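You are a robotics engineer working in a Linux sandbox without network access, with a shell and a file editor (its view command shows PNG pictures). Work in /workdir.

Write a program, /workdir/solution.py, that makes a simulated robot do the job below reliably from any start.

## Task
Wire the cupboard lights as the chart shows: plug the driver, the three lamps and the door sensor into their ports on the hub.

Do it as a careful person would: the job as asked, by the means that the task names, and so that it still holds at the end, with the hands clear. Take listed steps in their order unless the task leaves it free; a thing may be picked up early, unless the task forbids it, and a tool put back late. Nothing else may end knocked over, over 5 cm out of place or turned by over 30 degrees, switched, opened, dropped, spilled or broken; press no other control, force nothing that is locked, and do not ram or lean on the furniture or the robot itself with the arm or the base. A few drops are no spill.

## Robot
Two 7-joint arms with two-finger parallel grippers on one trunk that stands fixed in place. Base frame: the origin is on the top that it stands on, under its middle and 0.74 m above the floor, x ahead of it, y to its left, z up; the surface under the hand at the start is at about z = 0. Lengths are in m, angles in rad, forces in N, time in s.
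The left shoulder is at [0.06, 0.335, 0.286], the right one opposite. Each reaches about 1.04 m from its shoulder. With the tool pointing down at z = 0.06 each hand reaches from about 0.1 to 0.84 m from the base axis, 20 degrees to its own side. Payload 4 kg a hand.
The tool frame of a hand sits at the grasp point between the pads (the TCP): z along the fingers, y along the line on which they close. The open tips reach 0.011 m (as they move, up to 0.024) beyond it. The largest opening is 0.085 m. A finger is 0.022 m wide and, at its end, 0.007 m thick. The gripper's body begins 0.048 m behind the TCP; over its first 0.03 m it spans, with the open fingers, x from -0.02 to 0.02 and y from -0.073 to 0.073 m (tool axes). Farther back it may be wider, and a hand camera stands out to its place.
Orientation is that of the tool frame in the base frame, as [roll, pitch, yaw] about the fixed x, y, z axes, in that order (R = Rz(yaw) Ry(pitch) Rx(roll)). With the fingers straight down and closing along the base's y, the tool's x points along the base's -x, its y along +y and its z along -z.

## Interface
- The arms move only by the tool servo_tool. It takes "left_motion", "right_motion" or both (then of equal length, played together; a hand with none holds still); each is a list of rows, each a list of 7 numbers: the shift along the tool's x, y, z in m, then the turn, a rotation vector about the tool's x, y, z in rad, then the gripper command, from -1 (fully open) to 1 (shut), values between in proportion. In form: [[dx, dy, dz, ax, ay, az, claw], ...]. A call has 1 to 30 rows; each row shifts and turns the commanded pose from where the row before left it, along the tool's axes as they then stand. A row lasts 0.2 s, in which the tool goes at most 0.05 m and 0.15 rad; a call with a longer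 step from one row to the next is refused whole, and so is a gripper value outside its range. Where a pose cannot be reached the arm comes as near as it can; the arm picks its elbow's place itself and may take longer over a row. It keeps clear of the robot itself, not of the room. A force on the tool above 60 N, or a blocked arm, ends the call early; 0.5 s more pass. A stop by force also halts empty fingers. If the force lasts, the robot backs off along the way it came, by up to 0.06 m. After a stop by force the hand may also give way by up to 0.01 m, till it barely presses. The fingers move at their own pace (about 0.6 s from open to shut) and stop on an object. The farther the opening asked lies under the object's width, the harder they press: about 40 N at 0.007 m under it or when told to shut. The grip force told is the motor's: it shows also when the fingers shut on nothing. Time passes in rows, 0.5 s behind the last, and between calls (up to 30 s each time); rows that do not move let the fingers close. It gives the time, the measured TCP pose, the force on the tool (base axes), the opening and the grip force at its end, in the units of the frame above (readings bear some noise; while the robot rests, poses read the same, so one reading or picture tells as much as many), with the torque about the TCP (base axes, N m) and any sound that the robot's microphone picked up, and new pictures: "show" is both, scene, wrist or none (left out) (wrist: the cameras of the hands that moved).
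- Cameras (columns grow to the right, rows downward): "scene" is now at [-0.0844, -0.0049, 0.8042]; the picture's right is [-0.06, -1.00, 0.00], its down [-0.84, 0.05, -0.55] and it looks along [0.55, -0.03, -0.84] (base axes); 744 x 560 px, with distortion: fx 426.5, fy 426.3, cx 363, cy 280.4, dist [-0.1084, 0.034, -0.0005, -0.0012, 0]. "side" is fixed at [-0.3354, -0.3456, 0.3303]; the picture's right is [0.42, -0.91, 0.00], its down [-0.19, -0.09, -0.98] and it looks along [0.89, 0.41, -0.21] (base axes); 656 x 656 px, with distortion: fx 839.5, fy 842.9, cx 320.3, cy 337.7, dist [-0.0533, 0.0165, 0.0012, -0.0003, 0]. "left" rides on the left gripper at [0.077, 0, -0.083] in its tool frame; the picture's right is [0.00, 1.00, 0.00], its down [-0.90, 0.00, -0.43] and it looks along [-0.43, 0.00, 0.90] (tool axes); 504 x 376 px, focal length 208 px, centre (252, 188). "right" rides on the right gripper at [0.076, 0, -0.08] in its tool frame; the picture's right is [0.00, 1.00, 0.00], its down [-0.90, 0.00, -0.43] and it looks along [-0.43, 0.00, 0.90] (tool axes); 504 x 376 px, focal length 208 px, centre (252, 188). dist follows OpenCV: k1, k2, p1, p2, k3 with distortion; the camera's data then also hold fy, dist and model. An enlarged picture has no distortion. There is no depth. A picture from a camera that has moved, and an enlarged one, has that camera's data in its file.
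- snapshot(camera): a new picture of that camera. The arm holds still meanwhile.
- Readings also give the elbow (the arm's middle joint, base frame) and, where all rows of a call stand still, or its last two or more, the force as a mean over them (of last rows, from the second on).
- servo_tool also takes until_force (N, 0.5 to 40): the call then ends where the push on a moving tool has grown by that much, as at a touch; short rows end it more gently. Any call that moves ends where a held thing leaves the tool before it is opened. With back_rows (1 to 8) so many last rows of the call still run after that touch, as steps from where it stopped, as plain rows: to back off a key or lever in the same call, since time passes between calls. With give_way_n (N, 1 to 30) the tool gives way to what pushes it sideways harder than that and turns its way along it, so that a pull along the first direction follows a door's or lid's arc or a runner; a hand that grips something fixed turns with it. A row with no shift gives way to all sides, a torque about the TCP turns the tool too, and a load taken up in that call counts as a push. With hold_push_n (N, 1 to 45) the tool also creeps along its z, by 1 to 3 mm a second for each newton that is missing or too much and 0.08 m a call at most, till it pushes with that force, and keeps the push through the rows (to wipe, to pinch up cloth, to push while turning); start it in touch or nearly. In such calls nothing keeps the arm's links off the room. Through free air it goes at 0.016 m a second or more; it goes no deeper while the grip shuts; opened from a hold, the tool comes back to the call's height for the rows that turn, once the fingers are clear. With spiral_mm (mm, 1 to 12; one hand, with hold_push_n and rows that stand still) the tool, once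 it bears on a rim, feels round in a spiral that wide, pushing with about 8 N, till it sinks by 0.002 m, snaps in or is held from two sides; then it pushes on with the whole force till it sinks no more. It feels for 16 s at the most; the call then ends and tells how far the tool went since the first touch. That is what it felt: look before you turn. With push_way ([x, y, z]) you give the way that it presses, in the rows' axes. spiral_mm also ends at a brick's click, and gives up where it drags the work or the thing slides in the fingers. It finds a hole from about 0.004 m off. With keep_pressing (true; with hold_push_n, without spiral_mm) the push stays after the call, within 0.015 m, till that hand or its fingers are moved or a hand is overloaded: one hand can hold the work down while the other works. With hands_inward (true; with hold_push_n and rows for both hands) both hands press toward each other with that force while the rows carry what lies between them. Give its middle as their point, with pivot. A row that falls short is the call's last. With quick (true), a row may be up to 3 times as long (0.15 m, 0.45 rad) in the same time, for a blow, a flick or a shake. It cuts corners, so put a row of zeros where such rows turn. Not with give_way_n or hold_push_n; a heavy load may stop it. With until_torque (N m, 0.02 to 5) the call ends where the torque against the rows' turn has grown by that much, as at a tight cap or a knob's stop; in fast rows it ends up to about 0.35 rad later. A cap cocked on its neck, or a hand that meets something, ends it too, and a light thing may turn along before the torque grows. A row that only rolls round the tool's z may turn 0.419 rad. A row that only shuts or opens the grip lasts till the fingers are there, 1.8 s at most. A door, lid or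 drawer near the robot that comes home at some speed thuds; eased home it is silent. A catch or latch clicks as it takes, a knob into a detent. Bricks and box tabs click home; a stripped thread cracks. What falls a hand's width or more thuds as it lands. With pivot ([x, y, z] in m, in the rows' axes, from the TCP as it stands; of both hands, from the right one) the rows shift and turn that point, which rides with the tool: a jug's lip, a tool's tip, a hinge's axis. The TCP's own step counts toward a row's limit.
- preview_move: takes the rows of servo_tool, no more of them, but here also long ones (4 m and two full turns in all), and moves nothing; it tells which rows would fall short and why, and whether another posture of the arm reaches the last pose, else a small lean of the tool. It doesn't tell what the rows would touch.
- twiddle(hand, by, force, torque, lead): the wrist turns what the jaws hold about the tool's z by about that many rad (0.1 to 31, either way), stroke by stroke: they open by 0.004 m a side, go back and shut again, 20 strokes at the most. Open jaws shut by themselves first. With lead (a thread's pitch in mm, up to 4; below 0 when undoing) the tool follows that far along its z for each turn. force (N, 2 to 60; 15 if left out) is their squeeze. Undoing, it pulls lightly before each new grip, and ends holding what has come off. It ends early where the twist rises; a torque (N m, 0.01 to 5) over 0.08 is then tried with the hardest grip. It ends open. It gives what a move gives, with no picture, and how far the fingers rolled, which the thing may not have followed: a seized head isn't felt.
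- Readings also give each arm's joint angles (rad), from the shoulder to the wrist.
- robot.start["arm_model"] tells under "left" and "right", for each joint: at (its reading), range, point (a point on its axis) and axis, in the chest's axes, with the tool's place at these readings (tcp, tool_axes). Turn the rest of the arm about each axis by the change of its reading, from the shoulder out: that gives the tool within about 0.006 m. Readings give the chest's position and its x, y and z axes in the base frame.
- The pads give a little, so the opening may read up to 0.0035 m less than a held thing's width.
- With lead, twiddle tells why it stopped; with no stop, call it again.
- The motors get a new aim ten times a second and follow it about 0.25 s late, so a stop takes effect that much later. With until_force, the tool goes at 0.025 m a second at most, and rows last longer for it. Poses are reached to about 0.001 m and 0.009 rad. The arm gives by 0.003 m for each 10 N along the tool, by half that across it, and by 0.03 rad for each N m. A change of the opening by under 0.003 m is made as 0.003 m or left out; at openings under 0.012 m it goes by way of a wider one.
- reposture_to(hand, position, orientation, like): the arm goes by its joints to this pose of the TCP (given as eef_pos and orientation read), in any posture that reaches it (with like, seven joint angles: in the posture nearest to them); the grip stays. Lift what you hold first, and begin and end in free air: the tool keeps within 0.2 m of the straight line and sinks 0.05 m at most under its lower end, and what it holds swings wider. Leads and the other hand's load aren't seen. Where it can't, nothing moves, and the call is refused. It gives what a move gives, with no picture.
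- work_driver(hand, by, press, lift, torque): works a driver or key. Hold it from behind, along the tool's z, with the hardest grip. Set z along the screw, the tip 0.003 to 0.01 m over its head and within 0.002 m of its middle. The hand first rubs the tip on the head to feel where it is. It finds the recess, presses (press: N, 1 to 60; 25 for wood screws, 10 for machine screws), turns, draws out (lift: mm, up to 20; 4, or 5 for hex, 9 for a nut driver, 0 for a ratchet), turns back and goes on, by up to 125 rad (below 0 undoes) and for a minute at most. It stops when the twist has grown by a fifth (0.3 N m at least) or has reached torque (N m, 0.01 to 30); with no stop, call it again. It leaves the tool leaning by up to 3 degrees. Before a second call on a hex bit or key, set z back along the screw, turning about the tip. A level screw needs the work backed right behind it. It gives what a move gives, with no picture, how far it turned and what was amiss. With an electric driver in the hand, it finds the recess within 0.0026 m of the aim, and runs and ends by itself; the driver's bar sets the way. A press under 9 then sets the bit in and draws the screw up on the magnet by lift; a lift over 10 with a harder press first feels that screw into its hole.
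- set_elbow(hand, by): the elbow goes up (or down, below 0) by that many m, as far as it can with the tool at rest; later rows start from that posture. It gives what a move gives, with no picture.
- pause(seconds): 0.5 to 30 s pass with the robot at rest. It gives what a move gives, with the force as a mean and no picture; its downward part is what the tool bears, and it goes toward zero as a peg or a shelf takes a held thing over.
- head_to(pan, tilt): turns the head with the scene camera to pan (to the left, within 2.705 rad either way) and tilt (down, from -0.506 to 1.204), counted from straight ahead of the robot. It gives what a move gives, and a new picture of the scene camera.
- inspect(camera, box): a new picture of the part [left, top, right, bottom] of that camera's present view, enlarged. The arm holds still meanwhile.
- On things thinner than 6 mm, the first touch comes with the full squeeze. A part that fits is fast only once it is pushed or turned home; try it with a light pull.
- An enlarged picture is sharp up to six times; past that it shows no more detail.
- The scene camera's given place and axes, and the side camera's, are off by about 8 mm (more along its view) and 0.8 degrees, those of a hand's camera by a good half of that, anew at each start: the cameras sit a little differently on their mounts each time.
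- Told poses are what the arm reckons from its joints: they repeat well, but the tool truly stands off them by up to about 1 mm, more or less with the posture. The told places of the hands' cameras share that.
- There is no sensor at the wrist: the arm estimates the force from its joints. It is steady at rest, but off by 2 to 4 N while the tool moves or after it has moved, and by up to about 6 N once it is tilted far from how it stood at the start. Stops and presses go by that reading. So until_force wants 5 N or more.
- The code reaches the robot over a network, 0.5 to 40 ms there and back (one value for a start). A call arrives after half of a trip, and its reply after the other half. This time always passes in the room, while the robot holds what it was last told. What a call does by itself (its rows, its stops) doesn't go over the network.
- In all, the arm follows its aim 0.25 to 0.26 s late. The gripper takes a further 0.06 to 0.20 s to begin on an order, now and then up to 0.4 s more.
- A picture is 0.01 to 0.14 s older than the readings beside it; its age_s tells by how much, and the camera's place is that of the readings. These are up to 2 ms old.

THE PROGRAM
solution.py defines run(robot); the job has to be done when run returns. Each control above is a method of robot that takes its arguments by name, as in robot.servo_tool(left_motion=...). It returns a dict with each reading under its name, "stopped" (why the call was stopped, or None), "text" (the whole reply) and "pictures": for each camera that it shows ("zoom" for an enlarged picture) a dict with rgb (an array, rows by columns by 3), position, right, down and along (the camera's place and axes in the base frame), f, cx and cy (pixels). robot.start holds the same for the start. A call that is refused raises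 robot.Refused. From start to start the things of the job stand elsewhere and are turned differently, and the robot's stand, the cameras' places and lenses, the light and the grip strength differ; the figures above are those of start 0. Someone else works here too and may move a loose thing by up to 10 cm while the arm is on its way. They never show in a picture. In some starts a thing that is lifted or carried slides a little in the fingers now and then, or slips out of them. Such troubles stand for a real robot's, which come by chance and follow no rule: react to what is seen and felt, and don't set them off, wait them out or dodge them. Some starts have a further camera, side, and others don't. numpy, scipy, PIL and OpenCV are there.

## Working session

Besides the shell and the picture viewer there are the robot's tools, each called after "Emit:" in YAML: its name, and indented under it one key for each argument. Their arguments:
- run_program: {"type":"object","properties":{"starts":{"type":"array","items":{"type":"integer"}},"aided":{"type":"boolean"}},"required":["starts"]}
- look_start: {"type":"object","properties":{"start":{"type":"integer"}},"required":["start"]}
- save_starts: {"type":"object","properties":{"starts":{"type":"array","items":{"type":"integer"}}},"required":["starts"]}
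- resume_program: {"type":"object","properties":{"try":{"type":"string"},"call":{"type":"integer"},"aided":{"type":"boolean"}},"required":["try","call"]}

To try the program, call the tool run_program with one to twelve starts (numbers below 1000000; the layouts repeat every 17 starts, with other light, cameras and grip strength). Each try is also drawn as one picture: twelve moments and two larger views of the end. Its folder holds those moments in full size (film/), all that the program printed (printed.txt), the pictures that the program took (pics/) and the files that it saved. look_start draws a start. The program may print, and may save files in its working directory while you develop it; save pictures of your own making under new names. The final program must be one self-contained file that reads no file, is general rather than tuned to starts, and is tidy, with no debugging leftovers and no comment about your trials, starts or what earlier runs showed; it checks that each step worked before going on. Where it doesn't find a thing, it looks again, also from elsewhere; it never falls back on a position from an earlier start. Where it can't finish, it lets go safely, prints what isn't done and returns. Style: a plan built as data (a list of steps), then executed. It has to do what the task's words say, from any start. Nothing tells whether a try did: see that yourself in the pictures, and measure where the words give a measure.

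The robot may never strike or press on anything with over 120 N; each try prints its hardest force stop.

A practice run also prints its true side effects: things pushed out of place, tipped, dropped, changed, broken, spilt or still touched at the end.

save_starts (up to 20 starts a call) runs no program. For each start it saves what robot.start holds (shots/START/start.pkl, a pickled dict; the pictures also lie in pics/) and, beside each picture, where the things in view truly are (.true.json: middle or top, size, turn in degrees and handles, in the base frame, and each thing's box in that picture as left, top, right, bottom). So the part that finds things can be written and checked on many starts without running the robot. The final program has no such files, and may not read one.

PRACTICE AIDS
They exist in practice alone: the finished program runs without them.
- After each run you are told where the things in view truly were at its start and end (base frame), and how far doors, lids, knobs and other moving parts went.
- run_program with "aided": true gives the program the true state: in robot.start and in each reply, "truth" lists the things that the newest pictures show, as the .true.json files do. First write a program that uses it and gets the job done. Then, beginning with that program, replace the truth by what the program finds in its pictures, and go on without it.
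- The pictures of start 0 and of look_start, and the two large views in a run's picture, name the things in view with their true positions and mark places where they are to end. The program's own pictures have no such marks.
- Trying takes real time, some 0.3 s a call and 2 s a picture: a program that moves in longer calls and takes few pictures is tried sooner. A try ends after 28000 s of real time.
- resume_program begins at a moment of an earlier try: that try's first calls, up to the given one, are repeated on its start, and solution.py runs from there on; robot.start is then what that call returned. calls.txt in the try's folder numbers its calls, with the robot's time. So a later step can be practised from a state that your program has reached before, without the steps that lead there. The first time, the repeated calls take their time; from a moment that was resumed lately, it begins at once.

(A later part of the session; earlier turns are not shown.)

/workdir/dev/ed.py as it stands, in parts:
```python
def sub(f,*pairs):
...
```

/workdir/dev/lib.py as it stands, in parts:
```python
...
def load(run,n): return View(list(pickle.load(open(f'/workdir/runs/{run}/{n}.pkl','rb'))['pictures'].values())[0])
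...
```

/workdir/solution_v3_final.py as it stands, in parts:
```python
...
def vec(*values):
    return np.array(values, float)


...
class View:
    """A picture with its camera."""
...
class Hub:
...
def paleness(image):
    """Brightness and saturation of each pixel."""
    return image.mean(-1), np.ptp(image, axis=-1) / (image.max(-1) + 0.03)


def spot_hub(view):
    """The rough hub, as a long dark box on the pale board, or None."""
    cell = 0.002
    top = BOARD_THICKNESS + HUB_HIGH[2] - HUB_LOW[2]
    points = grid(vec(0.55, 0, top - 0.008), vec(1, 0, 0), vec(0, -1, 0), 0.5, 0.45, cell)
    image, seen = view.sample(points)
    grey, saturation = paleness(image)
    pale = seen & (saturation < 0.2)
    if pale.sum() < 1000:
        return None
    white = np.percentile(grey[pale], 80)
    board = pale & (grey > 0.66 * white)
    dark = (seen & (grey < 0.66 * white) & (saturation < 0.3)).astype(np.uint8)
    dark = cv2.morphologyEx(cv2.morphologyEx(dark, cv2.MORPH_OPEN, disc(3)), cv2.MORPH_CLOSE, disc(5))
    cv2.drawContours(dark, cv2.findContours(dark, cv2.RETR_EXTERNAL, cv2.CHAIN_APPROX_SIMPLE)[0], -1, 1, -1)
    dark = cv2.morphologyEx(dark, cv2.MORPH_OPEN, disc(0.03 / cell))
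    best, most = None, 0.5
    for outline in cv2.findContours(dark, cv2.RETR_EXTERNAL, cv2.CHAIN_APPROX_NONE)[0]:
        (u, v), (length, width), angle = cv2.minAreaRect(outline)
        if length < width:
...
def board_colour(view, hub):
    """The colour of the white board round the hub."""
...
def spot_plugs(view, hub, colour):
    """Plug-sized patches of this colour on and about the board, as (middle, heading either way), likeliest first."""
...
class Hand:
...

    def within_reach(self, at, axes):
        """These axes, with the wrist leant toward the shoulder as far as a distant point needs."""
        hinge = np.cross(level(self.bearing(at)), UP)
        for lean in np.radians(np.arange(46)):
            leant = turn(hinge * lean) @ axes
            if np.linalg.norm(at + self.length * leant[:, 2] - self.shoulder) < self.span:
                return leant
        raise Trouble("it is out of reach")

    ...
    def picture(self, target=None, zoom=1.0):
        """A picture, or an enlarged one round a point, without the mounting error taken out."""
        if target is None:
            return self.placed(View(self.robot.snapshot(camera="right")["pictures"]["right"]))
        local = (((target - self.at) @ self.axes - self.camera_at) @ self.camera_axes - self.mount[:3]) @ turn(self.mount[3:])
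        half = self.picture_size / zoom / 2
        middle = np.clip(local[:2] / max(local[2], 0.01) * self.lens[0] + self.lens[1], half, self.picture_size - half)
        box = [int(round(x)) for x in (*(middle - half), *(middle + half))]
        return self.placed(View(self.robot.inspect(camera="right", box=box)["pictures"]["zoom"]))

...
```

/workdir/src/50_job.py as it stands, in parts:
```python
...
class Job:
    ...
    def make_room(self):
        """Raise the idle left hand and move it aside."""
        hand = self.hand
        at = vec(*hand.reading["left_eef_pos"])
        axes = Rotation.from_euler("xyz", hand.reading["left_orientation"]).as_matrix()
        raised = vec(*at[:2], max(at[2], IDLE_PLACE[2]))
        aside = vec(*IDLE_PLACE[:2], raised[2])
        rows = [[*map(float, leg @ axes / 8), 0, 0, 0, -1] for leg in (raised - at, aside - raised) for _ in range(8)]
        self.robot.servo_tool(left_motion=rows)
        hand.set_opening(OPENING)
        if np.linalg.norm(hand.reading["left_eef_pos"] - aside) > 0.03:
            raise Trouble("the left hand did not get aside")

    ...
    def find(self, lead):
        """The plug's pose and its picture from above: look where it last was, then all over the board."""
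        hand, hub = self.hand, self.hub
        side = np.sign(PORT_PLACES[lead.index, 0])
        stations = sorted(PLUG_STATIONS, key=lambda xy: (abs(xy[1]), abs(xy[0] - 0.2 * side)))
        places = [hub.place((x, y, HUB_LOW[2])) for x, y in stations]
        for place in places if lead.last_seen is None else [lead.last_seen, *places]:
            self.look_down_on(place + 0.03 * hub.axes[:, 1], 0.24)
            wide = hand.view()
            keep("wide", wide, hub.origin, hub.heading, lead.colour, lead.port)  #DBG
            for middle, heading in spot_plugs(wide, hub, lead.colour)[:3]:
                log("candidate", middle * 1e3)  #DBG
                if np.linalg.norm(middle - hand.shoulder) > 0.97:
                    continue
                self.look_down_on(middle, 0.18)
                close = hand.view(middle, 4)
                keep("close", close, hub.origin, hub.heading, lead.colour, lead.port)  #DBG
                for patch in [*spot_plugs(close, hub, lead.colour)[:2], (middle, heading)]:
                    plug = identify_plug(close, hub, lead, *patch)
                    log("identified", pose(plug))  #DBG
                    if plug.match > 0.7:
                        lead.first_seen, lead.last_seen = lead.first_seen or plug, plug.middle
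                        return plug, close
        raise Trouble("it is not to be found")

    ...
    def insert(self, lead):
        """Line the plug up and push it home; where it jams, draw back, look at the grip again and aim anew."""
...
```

Emit:
run_program:
  starts: [700001,700002,700003,700004,700005,123457,250013,388888,512345,654321,876543,999331]

```text
start 700001: the program ran to its end; ended at 261 s after 200 calls; force stops 0; side effects: none; picture: runs/029_start700001/film.png
truly, at the start (base frame, m): driver lead middle [0.131, -0.013, 0.02]; driver plug middle [0.166, -0.077, 0.025], turned -87.0 degrees; left lamp lead middle [0.359, 0.017, 0.02]; left lamp plug middle [0.261, -0.088, 0.025], turned 176.0 degrees; middle lamp lead middle [0.644, 0.067, 0.02]; middle lamp plug middle [0.614, -0.058, 0.025], turned 180.0 degrees; right lamp lead middle [0.786, -0.026, 0.02]; right lamp plug middle [0.672, -0.08, 0.025], turned 170.0 degrees; sensor lead middle [0.915, -0.038, 0.02]; sensor plug middle [0.757, -0.103, 0.025], turned 88.0 degrees; wiring chart middle [0.486, 0.265, 0.133], turned -3.0 degrees
truly, at the end (base frame, m): driver lead middle [0.255, -0.073, 0.022]; driver plug middle [0.335, -0.084, 0.037], turned 0.0 degrees; left lamp lead middle [0.341, -0.045, 0.026]; left lamp plug middle [0.373, -0.084, 0.037], turned 0.0 degrees; middle lamp lead middle [0.534, -0.048, 0.023]; middle lamp plug middle [0.449, -0.084, 0.037], turned 0.0 degrees; right lamp lead middle [0.619, -0.068, 0.022]; right lamp plug middle [0.487, -0.084, 0.037], turned 0.0 degrees; sensor lead middle [0.755, -0.113, 0.023]; sensor plug middle [0.525, -0.082, 0.037], turned 0.0 degrees; wiring chart middle [0.486, 0.265, 0.133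], turned -3.0 degrees
The chart shows: the black plug (port IN), the red plug (port 1), the yellow plug (port 3), the blue plug (port 4), the green plug (port S)
All five plugs are in their ports.

start 700002: the program ran to its end; ended at 254 s after 201 calls; force stops 0; side effects: none; picture: runs/029_start700002/film.png
truly, at the start (base frame, m): driver lead middle [0.154, -0.038, 0.02]; driver plug middle [0.223, -0.103, 0.025], turned -89.0 degrees; left lamp lead middle [0.351, 0.029, 0.02]; left lamp plug middle [0.248, -0.051, 0.025], turned -179.0 degrees; middle lamp lead middle [0.638, 0.05, 0.02]; middle lamp plug middle [0.591, -0.075, 0.025], turned -179.0 degrees; right lamp lead middle [0.774, -0.021, 0.02]; right lamp plug middle [0.653, -0.063, 0.025], turned 170.0 degrees; sensor lead middle [0.91, -0.036, 0.02]; sensor plug middle [0.747, -0.083, 0.025], turned 90.0 degrees; wiring chart middle [0.56, 0.28, 0.133], turned -10.0 degrees
truly, at the end (base frame, m): driver lead middle [0.253, -0.073, 0.022]; driver plug middle [0.335, -0.084, 0.037], turned 0.0 degrees; left lamp lead middle [0.341, -0.044, 0.026]; left lamp plug middle [0.373, -0.084, 0.037], turned 0.0 degrees; middle lamp lead middle [0.535, -0.047, 0.023]; middle lamp plug middle [0.449, -0.084, 0.037], turned 0.0 degrees; right lamp lead middle [0.621, -0.067, 0.022]; right lamp plug middle [0.487, -0.084, 0.037], turned 0.0 degrees; sensor lead middle [0.756, -0.112, 0.023]; sensor plug middle [0.525, -0.082, 0.037], turned 1.0 degrees; wiring chart middle [0.56, 0.28, 0.133], turned -10.0 degrees
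The chart shows: the black plug (port IN), the red plug (port 1), the yellow plug (port 3), the blue plug (port 4), the green plug (port S)
All five plugs are in their ports.

start 700003: the program ran to its end; ended at 261 s after 201 calls; force stops 0; side effects: none; picture: runs/029_start700003/film.png
truly, at the start (base frame, m): driver lead middle [0.14, -0.029, 0.02]; driver plug middle [0.187, -0.092, 0.025], turned -81.0 degrees; left lamp lead middle [0.345, 0.016, 0.02]; left lamp plug middle [0.245, -0.079, 0.025], turned -175.0 degrees; middle lamp lead middle [0.644, 0.045, 0.02]; middle lamp plug middle [0.608, -0.092, 0.025], turned 178.0 degrees; right lamp lead middle [0.797, -0.024, 0.02]; right lamp plug middle [0.692, -0.078, 0.025], turned 166.0 degrees; sensor lead middle [0.915, -0.042, 0.02]; sensor plug middle [0.758, -0.121, 0.025], turned 84.0 degrees; wiring chart middle [0.473, 0.285, 0.133], turned -6.0 degrees
truly, at the end (base frame, m): driver lead middle [0.254, -0.073, 0.022]; driver plug middle [0.335, -0.084, 0.037], turned 0.0 degrees; left lamp lead middle [0.341, -0.044, 0.026]; left lamp plug middle [0.373, -0.084, 0.037], turned 0.0 degrees; middle lamp lead middle [0.535, -0.048, 0.023]; middle lamp plug middle [0.449, -0.084, 0.037], turned 0.0 degrees; right lamp lead middle [0.618, -0.069, 0.022]; right lamp plug middle [0.487, -0.084, 0.037], turned 0.0 degrees; sensor lead middle [0.756, -0.113, 0.023]; sensor plug middle [0.525, -0.082, 0.037], turned 1.0 degrees; wiring chart middle [0.473, 0.285, 0.133], turned -6.0 degrees
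The chart shows: the black plug (port IN), the red plug (port 1), the yellow plug (port 3), the blue plug (port 4), the green plug (port S)
All five plugs are in their ports.

start 700004: the program ran to its end; ended at 255 s after 201 calls; force stops 0; side effects: none; picture: runs/029_start700004/film.png
truly, at the start (base frame, m): driver lead middle [0.148, -0.026, 0.02]; driver plug middle [0.212, -0.09, 0.025], turned -93.0 degrees; left lamp lead middle [0.36, 0.022, 0.02]; left lamp plug middle [0.267, -0.073, 0.025], turned -178.0 degrees; middle lamp lead middle [0.649, 0.054, 0.02]; middle lamp plug middle [0.628, -0.084, 0.025], turned -178.0 degrees; right lamp lead middle [0.775, -0.021, 0.02]; right lamp plug middle [0.662, -0.065, 0.025], turned 177.0 degrees; sensor lead middle [0.908, -0.038, 0.02]; sensor plug middle [0.745, -0.073, 0.025], turned 78.0 degrees; wiring chart middle [0.447, 0.289, 0.133], turned 9.0 degrees
truly, at the end (base frame, m): driver lead middle [0.254, -0.073, 0.022]; driver plug middle [0.335, -0.085, 0.037], turned 0.0 degrees; left lamp lead middle [0.341, -0.045, 0.027]; left lamp plug middle [0.373, -0.084, 0.037], turned -1.0 degrees; middle lamp lead middle [0.535, -0.048, 0.023]; middle lamp plug middle [0.449, -0.084, 0.037], turned 0.0 degrees; right lamp lead middle [0.623, -0.066, 0.022]; right lamp plug middle [0.487, -0.084, 0.037], turned 0.0 degrees; sensor lead middle [0.756, -0.113, 0.023]; sensor plug middle [0.525, -0.082, 0.037], turned 0.0 degrees; wiring chart middle [0.447, 0.289, 0.133], turned 9.0 degrees
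The chart shows: the black plug (port IN), the red plug (port 1), the yellow plug (port 3), the blue plug (port 4), the green plug (port S)
All five plugs are in their ports.

start 700005: the program ran to its end; ended at 262 s after 202 calls; force stops 0; side effects: none; picture: runs/029_start700005/film.png
truly, at the start (base frame, m): driver lead middle [0.142, -0.031, 0.02]; driver plug middle [0.193, -0.097, 0.025], turned -87.0 degrees; left lamp lead middle [0.36, 0.018, 0.02]; left lamp plug middle [0.276, -0.085, 0.025], turned -171.0 degrees; middle lamp lead middle [0.639, 0.063, 0.02]; middle lamp plug middle [0.595, -0.054, 0.025], turned -179.0 degrees; right lamp lead middle [0.787, -0.026, 0.02]; right lamp plug middle [0.674, -0.081, 0.025], turned 167.0 degrees; sensor lead middle [0.918, -0.041, 0.02]; sensor plug middle [0.763, -0.113, 0.025], turned 84.0 degrees; wiring chart middle [0.532, 0.284, 0.133], turned 5.0 degrees
truly, at the end (base frame, m): driver lead middle [0.255, -0.074, 0.022]; driver plug middle [0.335, -0.084, 0.037], turned 0.0 degrees; left lamp lead middle [0.342, -0.044, 0.027]; left lamp plug middle [0.373, -0.084, 0.037], turned 0.0 degrees; middle lamp lead middle [0.534, -0.047, 0.023]; middle lamp plug middle [0.449, -0.084, 0.037], turned 0.0 degrees; right lamp lead middle [0.618, -0.069, 0.022]; right lamp plug middle [0.487, -0.084, 0.037], turned 0.0 degrees; sensor lead middle [0.755, -0.114, 0.023]; sensor plug middle [0.525, -0.082, 0.037], turned 1.0 degrees; wiring chart middle [0.532, 0.284, 0.133], turned 5.0 degrees
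The chart shows: the black plug (port IN), the red plug (port 1), the yellow plug (port 3), the blue plug (port 4), the green plug (port S)
All five plugs are in their ports.

start 123457: the program ran to its end; ended at 255 s after 200 calls; force stops 0; side effects: none; picture: runs/029_start123457/film.png
truly, at the start (base frame, m): driver lead middle [0.138, -0.017, 0.02]; driver plug middle [0.188, -0.072, 0.025], turned -83.0 degrees; left lamp lead middle [0.348, 0.027, 0.02]; left lamp plug middle [0.24, -0.052, 0.025], turned 177.0 degrees; middle lamp lead middle [0.643, 0.05, 0.02]; middle lamp plug middle [0.616, -0.083, 0.025], turned -172.0 degrees; right lamp lead middle [0.783, -0.022, 0.02]; right lamp plug middle [0.668, -0.068, 0.025], turned 171.0 degrees; sensor lead middle [0.906, -0.046, 0.02]; sensor plug middle [0.741, -0.117, 0.025], turned 78.0 degrees; wiring chart middle [0.547, 0.283, 0.133], turned -2.0 degrees
truly, at the end (base frame, m): driver lead middle [0.255, -0.073, 0.022]; driver plug middle [0.335, -0.084, 0.037], turned 0.0 degrees; left lamp lead middle [0.341, -0.045, 0.026]; left lamp plug middle [0.373, -0.084, 0.037], turned 0.0 degrees; middle lamp lead middle [0.534, -0.048, 0.023]; middle lamp plug middle [0.449, -0.084, 0.037], turned 0.0 degrees; right lamp lead middle [0.619, -0.068, 0.022]; right lamp plug middle [0.487, -0.084, 0.037], turned 0.0 degrees; sensor lead middle [0.756, -0.113, 0.023]; sensor plug middle [0.525, -0.082, 0.037], turned 1.0 degrees; wiring chart middle [0.547, 0.283, 0.133], turned -2.0 degrees
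The chart shows: the black plug (port IN), the red plug (port 1), the yellow plug (port 3), the blue plug (port 4), the green plug (port S)
All five plugs are in their ports.

start 250013: the program ran to its end; ended at 262 s after 198 calls; force stops 0; side effects: none; picture: runs/029_start250013/film.png
truly, at the start (base frame, m): driver lead middle [0.14, -0.029, 0.02]; driver plug middle [0.187, -0.092, 0.025], turned -81.0 degrees; left lamp lead middle [0.345, 0.016, 0.02]; left lamp plug middle [0.245, -0.079, 0.025], turned -175.0 degrees; middle lamp lead middle [0.644, 0.045, 0.02]; middle lamp plug middle [0.608, -0.092, 0.025], turned 178.0 degrees; right lamp lead middle [0.797, -0.024, 0.02]; right lamp plug middle [0.692, -0.078, 0.025], turned 166.0 degrees; sensor lead middle [0.915, -0.042, 0.02]; sensor plug middle [0.758, -0.121, 0.025], turned 84.0 degrees; wiring chart middle [0.473, 0.285, 0.133], turned -6.0 degrees
truly, at the end (base frame, m): driver lead middle [0.254, -0.073, 0.023]; driver plug middle [0.335, -0.084, 0.037], turned 0.0 degrees; left lamp lead middle [0.341, -0.045, 0.027]; left lamp plug middle [0.373, -0.084, 0.037], turned 0.0 degrees; middle lamp lead middle [0.535, -0.048, 0.023]; middle lamp plug middle [0.449, -0.084, 0.037], turned 0.0 degrees; right lamp lead middle [0.618, -0.069, 0.022]; right lamp plug middle [0.487, -0.084, 0.037], turned 0.0 degrees; sensor lead middle [0.756, -0.113, 0.023]; sensor plug middle [0.525, -0.082, 0.037], turned 0.0 degrees; wiring chart middle [0.473, 0.285, 0.133], turned -6.0 degrees
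The chart shows: the black plug (port IN), the red plug (port 1), the yellow plug (port 3), the blue plug (port 4), the green plug (port S)
All five plugs are in their ports.

start 388888: the program ran to its end; ended at 262 s after 204 calls; force stops 0; side effects: none; picture: runs/029_start388888/film.png
truly, at the start (base frame, m): driver lead middle [0.142, -0.03, 0.02]; driver plug middle [0.193, -0.097, 0.025], turned -87.0 degrees; left lamp lead middle [0.36, 0.019, 0.02]; left lamp plug middle [0.276, -0.085, 0.025], turned -171.0 degrees; middle lamp lead middle [0.639, 0.063, 0.02]; middle lamp plug middle [0.595, -0.053, 0.025], turned -179.0 degrees; right lamp lead middle [0.787, -0.026, 0.02]; right lamp plug middle [0.674, -0.081, 0.025], turned 167.0 degrees; sensor lead middle [0.918, -0.041, 0.02]; sensor plug middle [0.763, -0.113, 0.025], turned 84.0 degrees; wiring chart middle [0.532, 0.284, 0.133], turned 5.0 degrees
truly, at the end (base frame, m): driver lead middle [0.255, -0.073, 0.022]; driver plug middle [0.335, -0.084, 0.037], turned 0.0 degrees; left lamp lead middle [0.342, -0.045, 0.027]; left lamp plug middle [0.373, -0.084, 0.037], turned 0.0 degrees; middle lamp lead middle [0.534, -0.047, 0.023]; middle lamp plug middle [0.449, -0.084, 0.037], turned 0.0 degrees; right lamp lead middle [0.618, -0.068, 0.022]; right lamp plug middle [0.487, -0.084, 0.037], turned 0.0 degrees; sensor lead middle [0.756, -0.113, 0.023]; sensor plug middle [0.525, -0.082, 0.037], turned 0.0 degrees; wiring chart middle [0.532, 0.284, 0.133], turned 5.0 degrees
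The chart shows: the black plug (port IN), the red plug (port 1), the yellow plug (port 3), the blue plug (port 4), the green plug (port S)
All five plugs are in their ports.

start 512345: the program ran to its end; ended at 257 s after 200 calls; force stops 0; side effects: none; picture: runs/029_start512345/film.png
truly, at the start (base frame, m): driver lead middle [0.149, -0.032, 0.02]; driver plug middle [0.213, -0.086, 0.025], turned -79.0 degrees; left lamp lead middle [0.361, 0.02, 0.02]; left lamp plug middle [0.272, -0.081, 0.025], turned -177.0 degrees; middle lamp lead middle [0.641, 0.055, 0.02]; middle lamp plug middle [0.602, -0.071, 0.025], turned -180.0 degrees; right lamp lead middle [0.776, -0.026, 0.02]; right lamp plug middle [0.649, -0.076, 0.025], turned 167.0 degrees; sensor lead middle [0.935, -0.041, 0.02]; sensor plug middle [0.801, -0.114, 0.025], turned 85.0 degrees; wiring chart middle [0.462, 0.266, 0.133], turned -2.0 degrees
truly, at the end (base frame, m): driver lead middle [0.254, -0.073, 0.022]; driver plug middle [0.335, -0.085, 0.037], turned 0.0 degrees; left lamp lead middle [0.342, -0.045, 0.027]; left lamp plug middle [0.373, -0.084, 0.037], turned 0.0 degrees; middle lamp lead middle [0.534, -0.048, 0.023]; middle lamp plug middle [0.449, -0.084, 0.037], turned 0.0 degrees; right lamp lead middle [0.62, -0.068, 0.022]; right lamp plug middle [0.487, -0.084, 0.037], turned 0.0 degrees; sensor lead middle [0.756, -0.112, 0.023]; sensor plug middle [0.525, -0.082, 0.037], turned 0.0 degrees; wiring chart middle [0.462, 0.266, 0.133], turned -2.0 degrees
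The chart shows: the black plug (port IN), the red plug (port 1), the yellow plug (port 3), the blue plug (port 4), the green plug (port S)
All five plugs are in their ports.

start 654321: the program ran to its end; ended at 329 s after 247 calls; force stops 0; side effects: none; picture: runs/029_start654321/film.png
truly, at the start (base frame, m): driver lead middle [0.14, -0.015, 0.02]; driver plug middle [0.193, -0.074, 0.025], turned -90.0 degrees; left lamp lead middle [0.362, 0.03, 0.02]; left lamp plug middle [0.276, -0.054, 0.025], turned -174.0 degrees; middle lamp lead middle [0.648, 0.071, 0.02]; middle lamp plug middle [0.617, -0.055, 0.025], turned 174.0 degrees; right lamp lead middle [0.799, -0.022, 0.02]; right lamp plug middle [0.704, -0.08, 0.025], turned 173.0 degrees; sensor lead middle [0.917, -0.036, 0.02]; sensor plug middle [0.763, -0.074, 0.025], turned 76.0 degrees; wiring chart middle [0.517, 0.26, 0.133], turned -5.0 degrees
truly, at the end (base frame, m): driver lead middle [0.255, -0.073, 0.022]; driver plug middle [0.335, -0.084, 0.037], turned 0.0 degrees; left lamp lead middle [0.342, -0.045, 0.028]; left lamp plug middle [0.373, -0.084, 0.037], turned 0.0 degrees; middle lamp lead middle [0.535, -0.048, 0.023]; middle lamp plug middle [0.449, -0.084, 0.037], turned 0.0 degrees; right lamp lead middle [0.622, -0.066, 0.022]; right lamp plug middle [0.487, -0.084, 0.037], turned 0.0 degrees; sensor lead middle [0.757, -0.111, 0.024]; sensor plug middle [0.525, -0.082, 0.037], turned 1.0 degrees; wiring chart middle [0.517, 0.26, 0.133], turned -5.0 degrees
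The chart shows: the black plug (port IN), the red plug (port 1), the yellow plug (port 3), the blue plug (port 4), the green plug (port S)
wire port IN: it has to be gripped anew
wire port IN: the hand did not get there (out of reach)
All five plugs are in their ports.

start 876543: the program ran to its end; ended at 265 s after 202 calls; force stops 0; side effects: none; picture: runs/029_start876543/film.png
truly, at the start (base frame, m): driver lead middle [0.138, -0.027, 0.02]; driver plug middle [0.184, -0.093, 0.025], turned -87.0 degrees; left lamp lead middle [0.352, 0.029, 0.02]; left lamp plug middle [0.246, -0.05, 0.025], turned 178.0 degrees; middle lamp lead middle [0.65, 0.064, 0.02]; middle lamp plug middle [0.638, -0.072, 0.025], turned -174.0 degrees; right lamp lead middle [0.787, -0.023, 0.02]; right lamp plug middle [0.681, -0.074, 0.025], turned 178.0 degrees; sensor lead middle [0.904, -0.048, 0.02]; sensor plug middle [0.732, -0.111, 0.025], turned 84.0 degrees; wiring chart middle [0.447, 0.259, 0.133], turned -7.0 degrees
truly, at the end (base frame, m): driver lead middle [0.255, -0.074, 0.023]; driver plug middle [0.335, -0.084, 0.037], turned 0.0 degrees; left lamp lead middle [0.341, -0.044, 0.027]; left lamp plug middle [0.373, -0.084, 0.037], turned -1.0 degrees; middle lamp lead middle [0.534, -0.048, 0.023]; middle lamp plug middle [0.449, -0.084, 0.037], turned 0.0 degrees; right lamp lead middle [0.619, -0.068, 0.022]; right lamp plug middle [0.487, -0.084, 0.037], turned 0.0 degrees; sensor lead middle [0.755, -0.113, 0.023]; sensor plug middle [0.525, -0.082, 0.037], turned 0.0 degrees; wiring chart middle [0.447, 0.259, 0.133], turned -7.0 degrees
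The chart shows: the black plug (port IN), the red plug (port 1), the yellow plug (port 3), the blue plug (port 4), the green plug (port S)
All five plugs are in their ports.

start 999331: the program ran to its end; ended at 260 s after 201 calls; force stops 0; side effects: none; picture: runs/029_start999331/film.png
truly, at the start (base frame, m): driver lead middle [0.138, -0.017, 0.02]; driver plug middle [0.188, -0.072, 0.025], turned -83.0 degrees; left lamp lead middle [0.348, 0.027, 0.02]; left lamp plug middle [0.24, -0.052, 0.025], turned 177.0 degrees; middle lamp lead middle [0.643, 0.05, 0.02]; middle lamp plug middle [0.616, -0.083, 0.025], turned -172.0 degrees; right lamp lead middle [0.783, -0.022, 0.02]; right lamp plug middle [0.668, -0.068, 0.025], turned 171.0 degrees; sensor lead middle [0.906, -0.046, 0.02]; sensor plug middle [0.741, -0.117, 0.025], turned 78.0 degrees; wiring chart middle [0.547, 0.283, 0.133], turned -2.0 degrees
truly, at the end (base frame, m): driver lead middle [0.255, -0.073, 0.022]; driver plug middle [0.335, -0.084, 0.037], turned 0.0 degrees; left lamp lead middle [0.341, -0.045, 0.026]; left lamp plug middle [0.373, -0.084, 0.037], turned 0.0 degrees; middle lamp lead middle [0.534, -0.048, 0.023]; middle lamp plug middle [0.449, -0.084, 0.037], turned 0.0 degrees; right lamp lead middle [0.619, -0.068, 0.022]; right lamp plug middle [0.487, -0.084, 0.037], turned 0.0 degrees; sensor lead middle [0.756, -0.112, 0.024]; sensor plug middle [0.525, -0.082, 0.037], turned 0.0 degrees; wiring chart middle [0.547, 0.283, 0.133], turned -2.0 degrees
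The chart shows: the black plug (port IN), the red plug (port 1), the yellow plug (port 3), the blue plug (port 4), the green plug (port S)
All five plugs are in their ports.
```

View /workdir/runs/029_start654321/film.png

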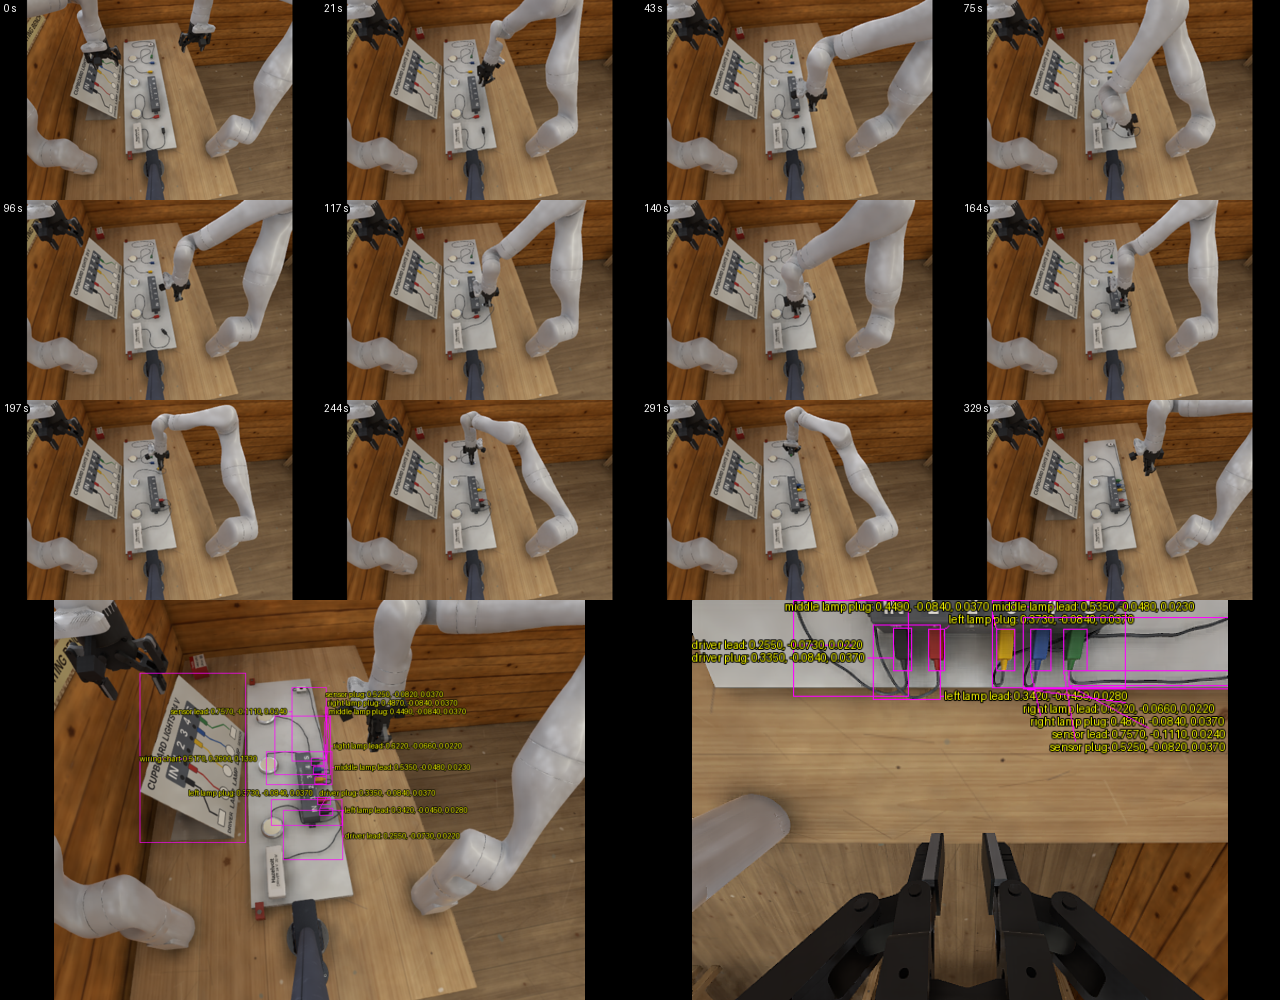

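```bash
cd /workdir && awk '{print $1, $2, $4}' runs/029_start654321/calls.txt | sed -n 22,85p | tr '\n' ';' | sed 's/servo_tool/s/g; s/inspect/I/g; s/snapshot/N/g'; echo; python - <<'E'
import json,glob
for f in sorted(glob.glob('/workdir/runs/029_start654321/pics/*.json'))[10:28]:
    d=json.load(open(f)); print(f.split('/')[-1], [round(x,3) for x in d['position']], [round(x,2) for x in d['along']], [round(x,2) for x in d['right']])
E
```

```text
22 36.8 I;23 43.5 s;24 44.2 s;25 44.2 N;26 45.4 s;27 45.4 I;28 48.7 s;29 49.6 s;30 49.6 I;31 50.6 s;32 52.8 s;33 53.9 s;34 55.2 s;35 58.1 s;36 64.7 s;37 65.5 s;38 65.5 I;39 66.8 s;40 67.5 s;41 68.8 s;42 75.3 s;43 78.9 s;44 79.6 s;45 81.0 s;46 82.4 s;47 83.2 s;48 85.1 s;49 88.4 s;50 88.4 I;51 90.5 s;52 90.5 N;53 92.7 s;54 93.4 s;55 96.3 s;56 96.3 I;57 98.5 s;58 98.5 N;59 99.7 s;60 99.7 I;61 102.1 s;62 103.1 s;63 103.1 I;64 104.0 s;65 106.0 s;66 106.9 s;67 108.2 s;68 110.3 s;69 117.3 s;70 118.1 s;71 118.1 I;72 119.1 s;73 119.8 s;74 120.6 s;75 121.3 s;76 122.0 s;77 122.7 s;78 123.5 s;79 124.2 s;80 124.9 s;81 125.6 s;82 126.4 s;83 127.1 s;84 127.8 s;85 128.7 s;
020_zoom.json [0.543, -0.025, 0.203] [-0.0, -0.25, -0.97] [1.0, -0.01, -0.0]
022_zoom.json [0.432, -0.022, 0.204] [-0.0, -0.26, -0.96] [1.0, -0.01, 0.0]
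024_zoom.json [0.322, -0.022, 0.204] [0.0, -0.26, -0.96] [1.0, 0.0, 0.0]
027_zoom.json [0.503, -0.098, 0.306] [0.0, 0.98, -0.19] [-1.0, 0.0, 0.0]
031_right.json [0.243, -0.045, 0.257] [0.0, -0.43, -0.9] [1.0, -0.0, 0.01]
033_zoom.json [0.187, -0.073, 0.204] [-0.0, -0.43, -0.9] [1.0, -0.0, -0.0]
037_zoom.json [0.262, -0.074, 0.177] [-0.43, -0.0, -0.9] [0.01, -1.0, -0.0]
047_zoom.json [0.337, -0.04, 0.139] [0.0, -0.44, -0.9] [1.0, 0.0, 0.0]
062_zoom.json [0.338, -0.089, 0.2] [-0.01, -0.43, -0.9] [1.0, -0.0, -0.01]
064_right.json [0.188, -0.043, 0.271] [0.01, -0.43, -0.9] [1.0, -0.0, 0.01]
069_zoom.json [0.338, -0.09, 0.201] [-0.01, -0.43, -0.9] [1.0, -0.01, -0.0]
071_right.json [0.188, -0.043, 0.271] [0.01, -0.43, -0.9] [1.0, 0.0, 0.0]
073_zoom.json [0.18, -0.078, 0.204] [-0.0, -0.43, -0.9] [1.0, -0.0, -0.0]
077_zoom.json [0.241, -0.04, 0.178] [-0.37, -0.23, -0.9] [0.54, -0.84, -0.0]
087_zoom.json [0.337, -0.042, 0.139] [-0.01, -0.43, -0.9] [1.0, -0.0, -0.0]
106_zoom.json [0.338, -0.089, 0.202] [-0.0, -0.43, -0.9] [1.0, -0.01, -0.0]
108_right.json [0.242, -0.045, 0.256] [0.01, -0.43, -0.9] [1.0, 0.0, 0.01]
110_zoom.json [0.277, -0.048, 0.204] [-0.0, -0.43, -0.9] [1.0, -0.0, -0.01]
```

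```bash
cd /workdir && python - <<'E'
import json,glob,numpy as np,importlib.util
from PIL import Image
spec=importlib.util.spec_from_file_location('s','/workdir/solution_v3_final.py'); S=importlib.util.module_from_spec(spec); import sys; sys.modules['s']=S; spec.loader.exec_module(S)
hub=S.Hub(S.vec(0.43,-0.075,0.037),0.0)
ims=[]
for n in ('031','064','071'):
    f=f'/workdir/runs/029_start654321/pics/{n}_right'
    d=json.load(open(f+'.json')); d['rgb']=np.array(Image.open(f+'.png').convert('RGB')); ims.append(d['rgb'])
    v=S.View(d); v.rgb/=S.board_colour(v,hub)
    print(n,[(np.round(m,3),round(np.degrees(h))) for m,h in S.spot_plugs(v,hub,'black')])
Image.fromarray(np.hstack(ims[1:])).save('/workdir/dev/look_654321.png')
E
cat > solution.py <<'E'
def run(robot):
    s=robot.start
    print(s["text"][:1500])
E
```

```text
031 []
064 [(array([-0.032, -0.029,  0.025]), 0)]
071 [(array([-0.037, -0.033,  0.025]), 0)]
```

Emit:
resume_program:
  try: "029_start654321"
  call: 53

```text
start 654321: the program ran to its end; ended at 93 s after 0 calls; force stops 0; side effects: none; picture: runs/030_start654321/film.png
truly, at the start (base frame, m): driver lead middle [0.14, -0.015, 0.02]; driver plug middle [0.193, -0.074, 0.025], turned -90.0 degrees; left lamp lead middle [0.362, 0.03, 0.02]; left lamp plug middle [0.276, -0.054, 0.025], turned -174.0 degrees; middle lamp lead middle [0.648, 0.071, 0.02]; middle lamp plug middle [0.617, -0.055, 0.025], turned 174.0 degrees; right lamp lead middle [0.799, -0.022, 0.02]; right lamp plug middle [0.704, -0.08, 0.025], turned 173.0 degrees; sensor lead middle [0.917, -0.036, 0.02]; sensor plug middle [0.763, -0.074, 0.025], turned 76.0 degrees; wiring chart middle [0.517, 0.26, 0.133], turned -5.0 degrees
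truly, at the end (base frame, m): driver lead middle [0.144, -0.03, 0.02]; driver plug middle [0.183, -0.076, 0.025], turned -57.0 degrees; left lamp lead middle [0.362, 0.03, 0.02]; left lamp plug middle [0.276, -0.054, 0.025], turned -174.0 degrees; middle lamp lead middle [0.648, 0.071, 0.02]; middle lamp plug middle [0.617, -0.055, 0.025], turned 174.0 degrees; right lamp lead middle [0.799, -0.022, 0.02]; right lamp plug middle [0.704, -0.08, 0.025], turned 173.0 degrees; sensor lead middle [0.917, -0.036, 0.02]; sensor plug middle [0.763, -0.074, 0.025], turned 76.0 degrees; wiring chart middle [0.517, 0.26, 0.133], turned -5.0 degrees
t: 92.7
left_eef_pos: [0.4001, 0.2601, 0.4604]
left_orientation: [3.141, 0.0, -3.14]
left_wrist_force: [0.7, -1.0, -1.1]
left_moment: [0.09, 0.1, -0.07]
left_width: 0.0851
left_grip_force: 0.0
left_joint angles: [-0.223, 0.12, -0.503, 1.255, 0.059, 1.78, 2.878]
left_elbow: [0.1051, 0.3471, 0.7042]
right_eef_pos: [-0.0039, -0.1038, 0.1311]
right_orientation: [-3.138, -0.002, 1.574]
right_wrist_force: [-0.3, 0.1, -0.9]
right_moment: [-0.02, -0.01, -0.02]
right_width: 0.022
right_grip_force: 0.1
right_joint angles: [0.998, 0.278, -0.99, 2.388, 0.394, 0.632, -0.719]
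right_elbow: [0.1271, -0.2419, 0.692]
right hand out of reach, approached as far as the arm can: row 8 (row 8: the arm would meet the robot's body; short by 0.029 m and 0.0 rad)
right joints allow a turn about the tool's z of: [2.793, 0.0]
chest position: [0.0, 0.0001, 0.2858]
chest axes: [[1.0, 0.0, 0.0], [0.0, 1.0, 0.0], [0.0, 0.0, 1.0]]
head pan, tilt: [-0.131, 1.031]
```

View /workdir/dev/look_654321.png

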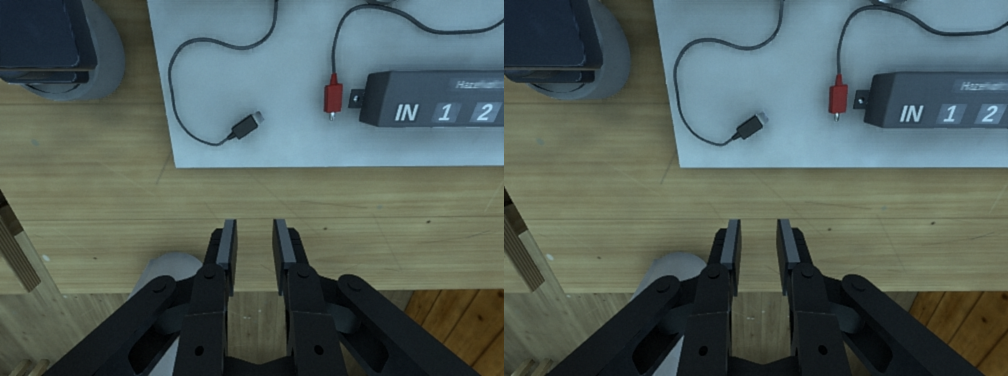

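```bash
cd /workdir && cp solution_v3_final.py solution.py
```

```text
(no output)
```

```bash
cd /workdir && ls runs/029_start654321/pics | head -8; ls shots | wc -l; cat > dev/t8.py <<'E'
import json,glob,numpy as np,importlib.util,sys,cv2,os
from PIL import Image
spec=importlib.util.spec_from_file_location('s',sys.argv[1]); S=importlib.util.module_from_spec(spec); sys.modules['s']=S; spec.loader.exec_module(S)
hub=S.Hub(S.vec(0.43,-0.075,0.037),0.0)
def load(f):
    d=json.load(open(f[:-4]+'.json')); d['rgb']=np.array(Image.open(f).convert('RGB')); return S.View(d)
rows=[]
for run in sorted(glob.glob('runs/0{}_*'.format('[012][0-9]'))):
    z=sorted(glob.glob(run+'/pics/*_zoom.png')); w=[f for f in sorted(glob.glob(run+'/pics/*_right.png')) if '000_' not in f]
    if len(z)<30 or not 5<=len(w)<=7 or run[5:8] in ('016','017','018','019'): continue
    v=load(z[0]); white=S.board_colour(v,hub)
    sat=np.ptp(white)/(white.max()+0.03)
    v=load(w[0]); v.rgb/=white
    c=S.spot_plugs(v,hub,'black')
    rows.append((sat,run,np.round(white,2),[np.round(m[:2],2).tolist() for m,h in c]))
for r in sorted(rows,key=lambda r:-r[0])[:12]: print(round(float(r[0]),3),*r[1:])
print(len(rows),'no candidate:',[r[1] for r in rows if not r[3]],'multi:',[(r[1],r[3]) for r in rows if len(r[3])>1])
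E
python dev/t8.py solution_v3_final.py
```

```text
000_left.json
000_left.png
000_right.json
000_right.png
000_scene.json
000_scene.png
000_side.json
000_side.png
17
0.201 runs/029_start654321 [0.48 0.56 0.61] [[0.19, -0.08]]
0.12 runs/020_start3011 [0.64 0.58 0.56] [[0.16, -0.07], [0.0, -0.03], [0.05, 0.01]]
0.112 runs/020_start3008 [0.66 0.61 0.58] [[0.21, -0.09], [0.06, -0.0]]
0.101 runs/012_start2004 [0.63 0.6  0.56] [[0.05, 0.01], [0.18, -0.08], [0.06, -0.01]]
0.099 runs/020_start3004 [0.62 0.58 0.55] [[0.21, -0.08]]
0.097 runs/029_start700003 [0.56 0.6  0.62] [[0.17, -0.09]]
0.096 runs/008_start104 [0.7  0.64 0.63] [[0.16, -0.06]]
0.095 runs/012_start2001 [0.67 0.64 0.6 ] [[0.21, -0.1]]
0.094 runs/012_start2011 [0.67 0.63 0.61] [[0.2, -0.07]]
0.093 runs/020_start3001 [0.68 0.65 0.61] [[0.16, -0.07], [0.06, 0.0]]
0.087 runs/020_start3010 [0.71 0.69 0.64] [[0.2, -0.1], [0.02, -0.0], [0.06, 0.01]]
0.082 runs/028_start41010 [0.66 0.61 0.6 ] [[0.18, -0.1], [0.01, -0.03]]
65 no candidate: [] multi: [('runs/008_start103', [[0.2, -0.1], [0.01, -0.02]]), ('runs/008_start106', [[0.18, -0.07], [0.01, -0.02]]), ('runs/009_start111', [[0.01, -0.02], [0.16, -0.07], [0.06, 0.0]]), ('runs/009_start116', [[0.16, -0.07], [0.0, -0.03], [0.05, 0.0]]), ('runs/009_start118', [[0.21, -0.09], [0.06, 0.01]]), ('runs/012_start2002', [[0.19, -0.1], [0.01, -0.01]]), ('runs/012_start2003', [[0.16, -0.07], [0.01, -0.02]]), ('runs/012_start2004', [[0.05, 0.01], [0.18, -0.08], [0.06, -0.01]]), ('runs/012_start2005', [[0.2, -0.09], [0.01, -0.03], [0.05, -0.0]]), ('runs/012_start2007', [[0.2, -0.1], [0.01, -0.02]]), ('runs/012_start2009', [[0.18, -0.07], [0.02, -0.0]]), ('runs/012_start2012', [[0.18, -0.09], [0.07, -0.0]]), ('runs/020_start3001', [[0.16, -0.07], [0.06, 0.0]]), ('runs/020_start3002',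 [[0.22, -0.1], [0.07, 0.0]]), ('runs/020_start3003', [[0.18, -0.09], [0.06, 0.01], [0.01, -0.02]]), ('runs/020_start3006', [[0.16, -0.07], [0.01, -0.03]]), ('runs/020_start3007', [[0.18, -0.07], [0.02, -0.01]]), ('runs/020_start3008', [[0.21, -0.09], [0.06, -0.0]]), ('runs/020_start3009', [[0.18, -0.09], [0.01, -0.03]]), ('runs/020_start3010', [[0.2, -0.1], [0.02, -0.0], [0.06, 0.01]]), ('runs/020_start3011', [[0.16, -0.07], [0.0, -0.03], [0.05, 0.01]]), ('runs/028_start41003', [[0.21, -0.09], [0.01, -0.03]]), ('runs/028_start41005', [[0.2, -0.1], [0.01, -0.02]]), ('runs/028_start41006', [[0.16, -0.06], [0.0, -0.02]]), ('runs/028_start41007', [[0.18, -0.07], [0.01, -0.03]]), ('runs/028_start41008', [[0.18, -0.08], [0.01, -0.02], [0.3, -0.06], [0.05, 0.0]]), ('runs/028_start41009', [[0.2, -0.07], [0.06, 0.01]]), ('runs/028_start41010', [[0.18, -0.1], [0.01, -0.03]]), ('runs/028_start41012', [[0.19, -0.08], [0.05, 0.01], [0.02, 0.01], [0.01, -0.02]]), ('runs/029_start123457', [[0.18, -0.07], [0.3, -0.05]]), ('runs/029_start250013', [[0.18, -0.09], [0.02, 0.0], [0.01, -0.02], [0.06, 0.02]]), ('runs/029_start388888', [[0.19, -0.09], [0.01, -0.02]]), ('runs/029_start700001', [[0.16, -0.08], [0.05, 0.0]])]
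```

```bash
cd /workdir && python - <<'E'
import sys
sys.path.insert(0,'dev')
from ed import sub
sub('10_hub.py',
('''def spot_hub(view):''','''def whitest(colours, percent):
    """The middling colour of the whitest so many percent of these."""
    least = colours.min(-1)
    return np.median(colours[least >= np.percentile(least, 100 - percent)], axis=0) + 1e-3


def spot_hub(view):'''),
('''    grey, saturation = paleness(image)
    pale = seen & (saturation < 0.2)
    if pale.sum() < 1000:
        return None
    white = np.percentile(grey[pale], 80)
''','''    if seen.sum() < 1000:
        return None
    grey, saturation = paleness(image / whitest(image[seen], 10))
    pale = seen & (saturation < 0.2)
    white = np.percentile(grey[pale], 80)
'''),
('''    grey, saturation = paleness(image)
    pale = seen & (saturation < 0.25)
    return np.median(image[pale & (grey >= np.percentile(grey[pale], 65))], axis=0)
''','''    return whitest(image[seen], 35)
'''))
sub('40_hand.py',
('''    def within_reach(self, at, axes):''','''    def gets_to(self, point):
        """Whether a point on the table is neither too far away nor at the robot's own trunk."""
        return np.linalg.norm(point - self.shoulder) < 0.97 and np.hypot(*point[:2]) > 0.1

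    def within_reach(self, at, axes):'''))
sub('50_job.py',
('''            for middle, heading in spot_plugs(wide, hub, lead.colour)[:3]:
''','''            patches = [patch for patch in spot_plugs(wide, hub, lead.colour) if hand.gets_to(patch[0])]
            for middle, heading in patches[:3]:
'''),
('''                if np.linalg.norm(middle - hand.shoulder) > 0.97:
                    continue
''',''))
E
python build.py final && cp solution.py solution_v4_final.py && cat > dev/t9.py <<'E'
import json,glob,numpy as np,importlib.util,sys,cv2,os
from PIL import Image
def mod(p,n):
    spec=importlib.util.spec_from_file_location(n,p); S=importlib.util.module_from_spec(spec); sys.modules[n]=S; spec.loader.exec_module(S); return S
A,B=mod('solution_v3_final.py','a'),mod('solution_v4_final.py','b')
seen={}
for f in sorted(glob.glob('runs/*/pics/000_scene.png')):
    if os.path.exists(f.replace('000_scene','004_zoom')) or len(glob.glob(os.path.dirname(f)+'/*'))>60: seen.setdefault(f.split('start')[1].split('/')[0],f)
print(len(seen))
for gain in [(1,1,1),(0.8,1,1.15),(1.15,1,0.8),(0.9,1.1,0.9),(0.6,0.6,0.6),(1.4,1.4,1.4)]:
    res=[]
    for S in (A,B):
        bad=[];worst=0
        for k,f in seen.items():
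            d=json.load(open(f[:-4]+'.json')); d['rgb']=np.clip(np.array(Image.open(f).convert('RGB'))*np.array(gain),0,255)
            h=S.spot_hub(S.View(d))
            e=np.inf if h is None else np.linalg.norm(h.origin[:2]-(0.43,-0.075))
            if e>0.045: bad.append((k,round(float(e),2)))
            else: worst=max(worst,e)
        res.append((len(bad),bad[:4],round(float(worst),3)))
    print(gain,res)
E
python dev/t9.py; python dev/t8.py solution_v4_final.py | cut -c1-150
```

```text
78
(1, 1, 1) [(0, [], 0.045), (0, [], 0.045)]
(0.8, 1, 1.15) [(76, [('2', inf), ('4', inf), ('0', inf), ('16', inf)], 0.019), (0, [], 0.045)]
(1.15, 1, 0.8) [(78, [('2', inf), ('4', inf), ('0', inf), ('16', inf)], 0.0), (0, [], 0.045)]
(0.9, 1.1, 0.9) [(15, [('113', inf), ('115', inf), ('2002', inf), ('11', inf)], 0.042), (0, [], 0.045)]
(0.6, 0.6, 0.6) [(0, [], 0.045), (0, [], 0.045)]
(1.4, 1.4, 1.4) [(1, [('2003', inf)], 0.045), (1, [('2003', inf)], 0.045)]
0.295 runs/029_start654321 [0.46 0.6  0.66] [[0.19, -0.08], [0.06, 0.01]]
0.12 runs/020_start3011 [0.64 0.58 0.56] [[0.16, -0.07], [0.0, -0.03], [0.05, 0.01]]
0.113 runs/020_start3008 [0.66 0.61 0.58] [[0.21, -0.09], [0.06, -0.0]]
0.101 runs/012_start2004 [0.63 0.59 0.56] [[0.18, -0.08], [0.05, 0.01], [0.06, -0.01]]
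0.099 runs/020_start3004 [0.62 0.58 0.55] [[0.21, -0.08]]
0.097 runs/029_start700003 [0.56 0.6  0.62] [[0.17, -0.09]]
0.096 runs/008_start104 [0.7  0.64 0.63] [[0.16, -0.06]]
0.095 runs/012_start2001 [0.67 0.64 0.6 ] [[0.21, -0.1]]
0.093 runs/012_start2011 [0.67 0.63 0.61] [[0.2, -0.07]]
0.093 runs/020_start3001 [0.68 0.65 0.61] [[0.16, -0.07], [0.06, 0.0]]
0.087 runs/020_start3010 [0.71 0.69 0.64] [[0.2, -0.1], [0.06, 0.01], [0.02, -0.0]]
0.083 runs/028_start41010 [0.66 0.61 0.6 ] [[0.18, -0.1], [0.01, -0.03]]
65 no candidate: [] multi: [('runs/008_start103', [[0.2, -0.1], [0.01, -0.02]]), ('runs/008_start106', [[0.18, -0.07], [0.01, -0.02]]), ('runs/009_sta
```

Emit:
save_starts:
  starts: [5001,5002,5003,5004,5005,5006,5007,5008,5009,5010,5011,5012,5013,5014,5015,5016,5017,5018,5019,5020]

```text
shots/5001: start.pkl, pics/000_scene.true.json, pics/000_right.true.json, pics/000_left.true.json, pics/000_side.true.json
shots/5002: start.pkl, pics/000_scene.true.json, pics/000_right.true.json, pics/000_left.true.json, pics/000_side.true.json
shots/5003: start.pkl, pics/000_scene.true.json, pics/000_right.true.json, pics/000_left.true.json, pics/000_side.true.json
shots/5004: start.pkl, pics/000_scene.true.json, pics/000_right.true.json, pics/000_left.true.json, pics/000_side.true.json
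shots/5005: start.pkl, pics/000_scene.true.json, pics/000_right.true.json, pics/000_left.true.json, pics/000_side.true.json
shots/5006: start.pkl, pics/000_scene.true.json, pics/000_right.true.json, pics/000_left.true.json, pics/000_side.true.json
shots/5007: start.pkl, pics/000_scene.true.json, pics/000_right.true.json, pics/000_left.true.json, pics/000_side.true.json
shots/5008: start.pkl, pics/000_scene.true.json, pics/000_right.true.json, pics/000_left.true.json, pics/000_side.true.json
shots/5009: start.pkl, pics/000_scene.true.json, pics/000_right.true.json, pics/000_left.true.json, pics/000_side.true.json
shots/5010: start.pkl, pics/000_scene.true.json, pics/000_right.true.json, pics/000_left.true.json, pics/000_side.true.json
shots/5011: start.pkl, pics/000_scene.true.json, pics/000_right.true.json, pics/000_left.true.json, pics/000_side.true.json
shots/5012: start.pkl, pics/000_scene.true.json, pics/000_right.true.json, pics/000_left.true.json, pics/000_side.true.json
shots/5013: start.pkl, pics/000_scene.true.json, pics/000_right.true.json, pics/000_left.true.json, pics/000_side.true.json
shots/5014: start.pkl, pics/000_scene.true.json, pics/000_right.true.json, pics/000_left.true.json, pics/000_side.true.json
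shots/5015: start.pkl, pics/000_scene.true.json, pics/000_right.true.json, pics/000_left.true.json, pics/000_side.true.json
shots/5016: start.pkl, pics/000_scene.true.json, pics/000_right.true.json, pics/000_left.true.json, pics/000_side.true.json
shots/5017: start.pkl, pics/000_scene.true.json, pics/000_right.true.json, pics/000_left.true.json, pics/000_side.true.json
shots/5018: start.pkl, pics/000_scene.true.json, pics/000_right.true.json, pics/000_left.true.json, pics/000_side.true.json
shots/5019: start.pkl, pics/000_scene.true.json, pics/000_right.true.json, pics/000_left.true.json, pics/000_side.true.json
shots/5020: start.pkl, pics/000_scene.true.json, pics/000_right.true.json, pics/000_left.true.json, pics/000_side.true.json
```

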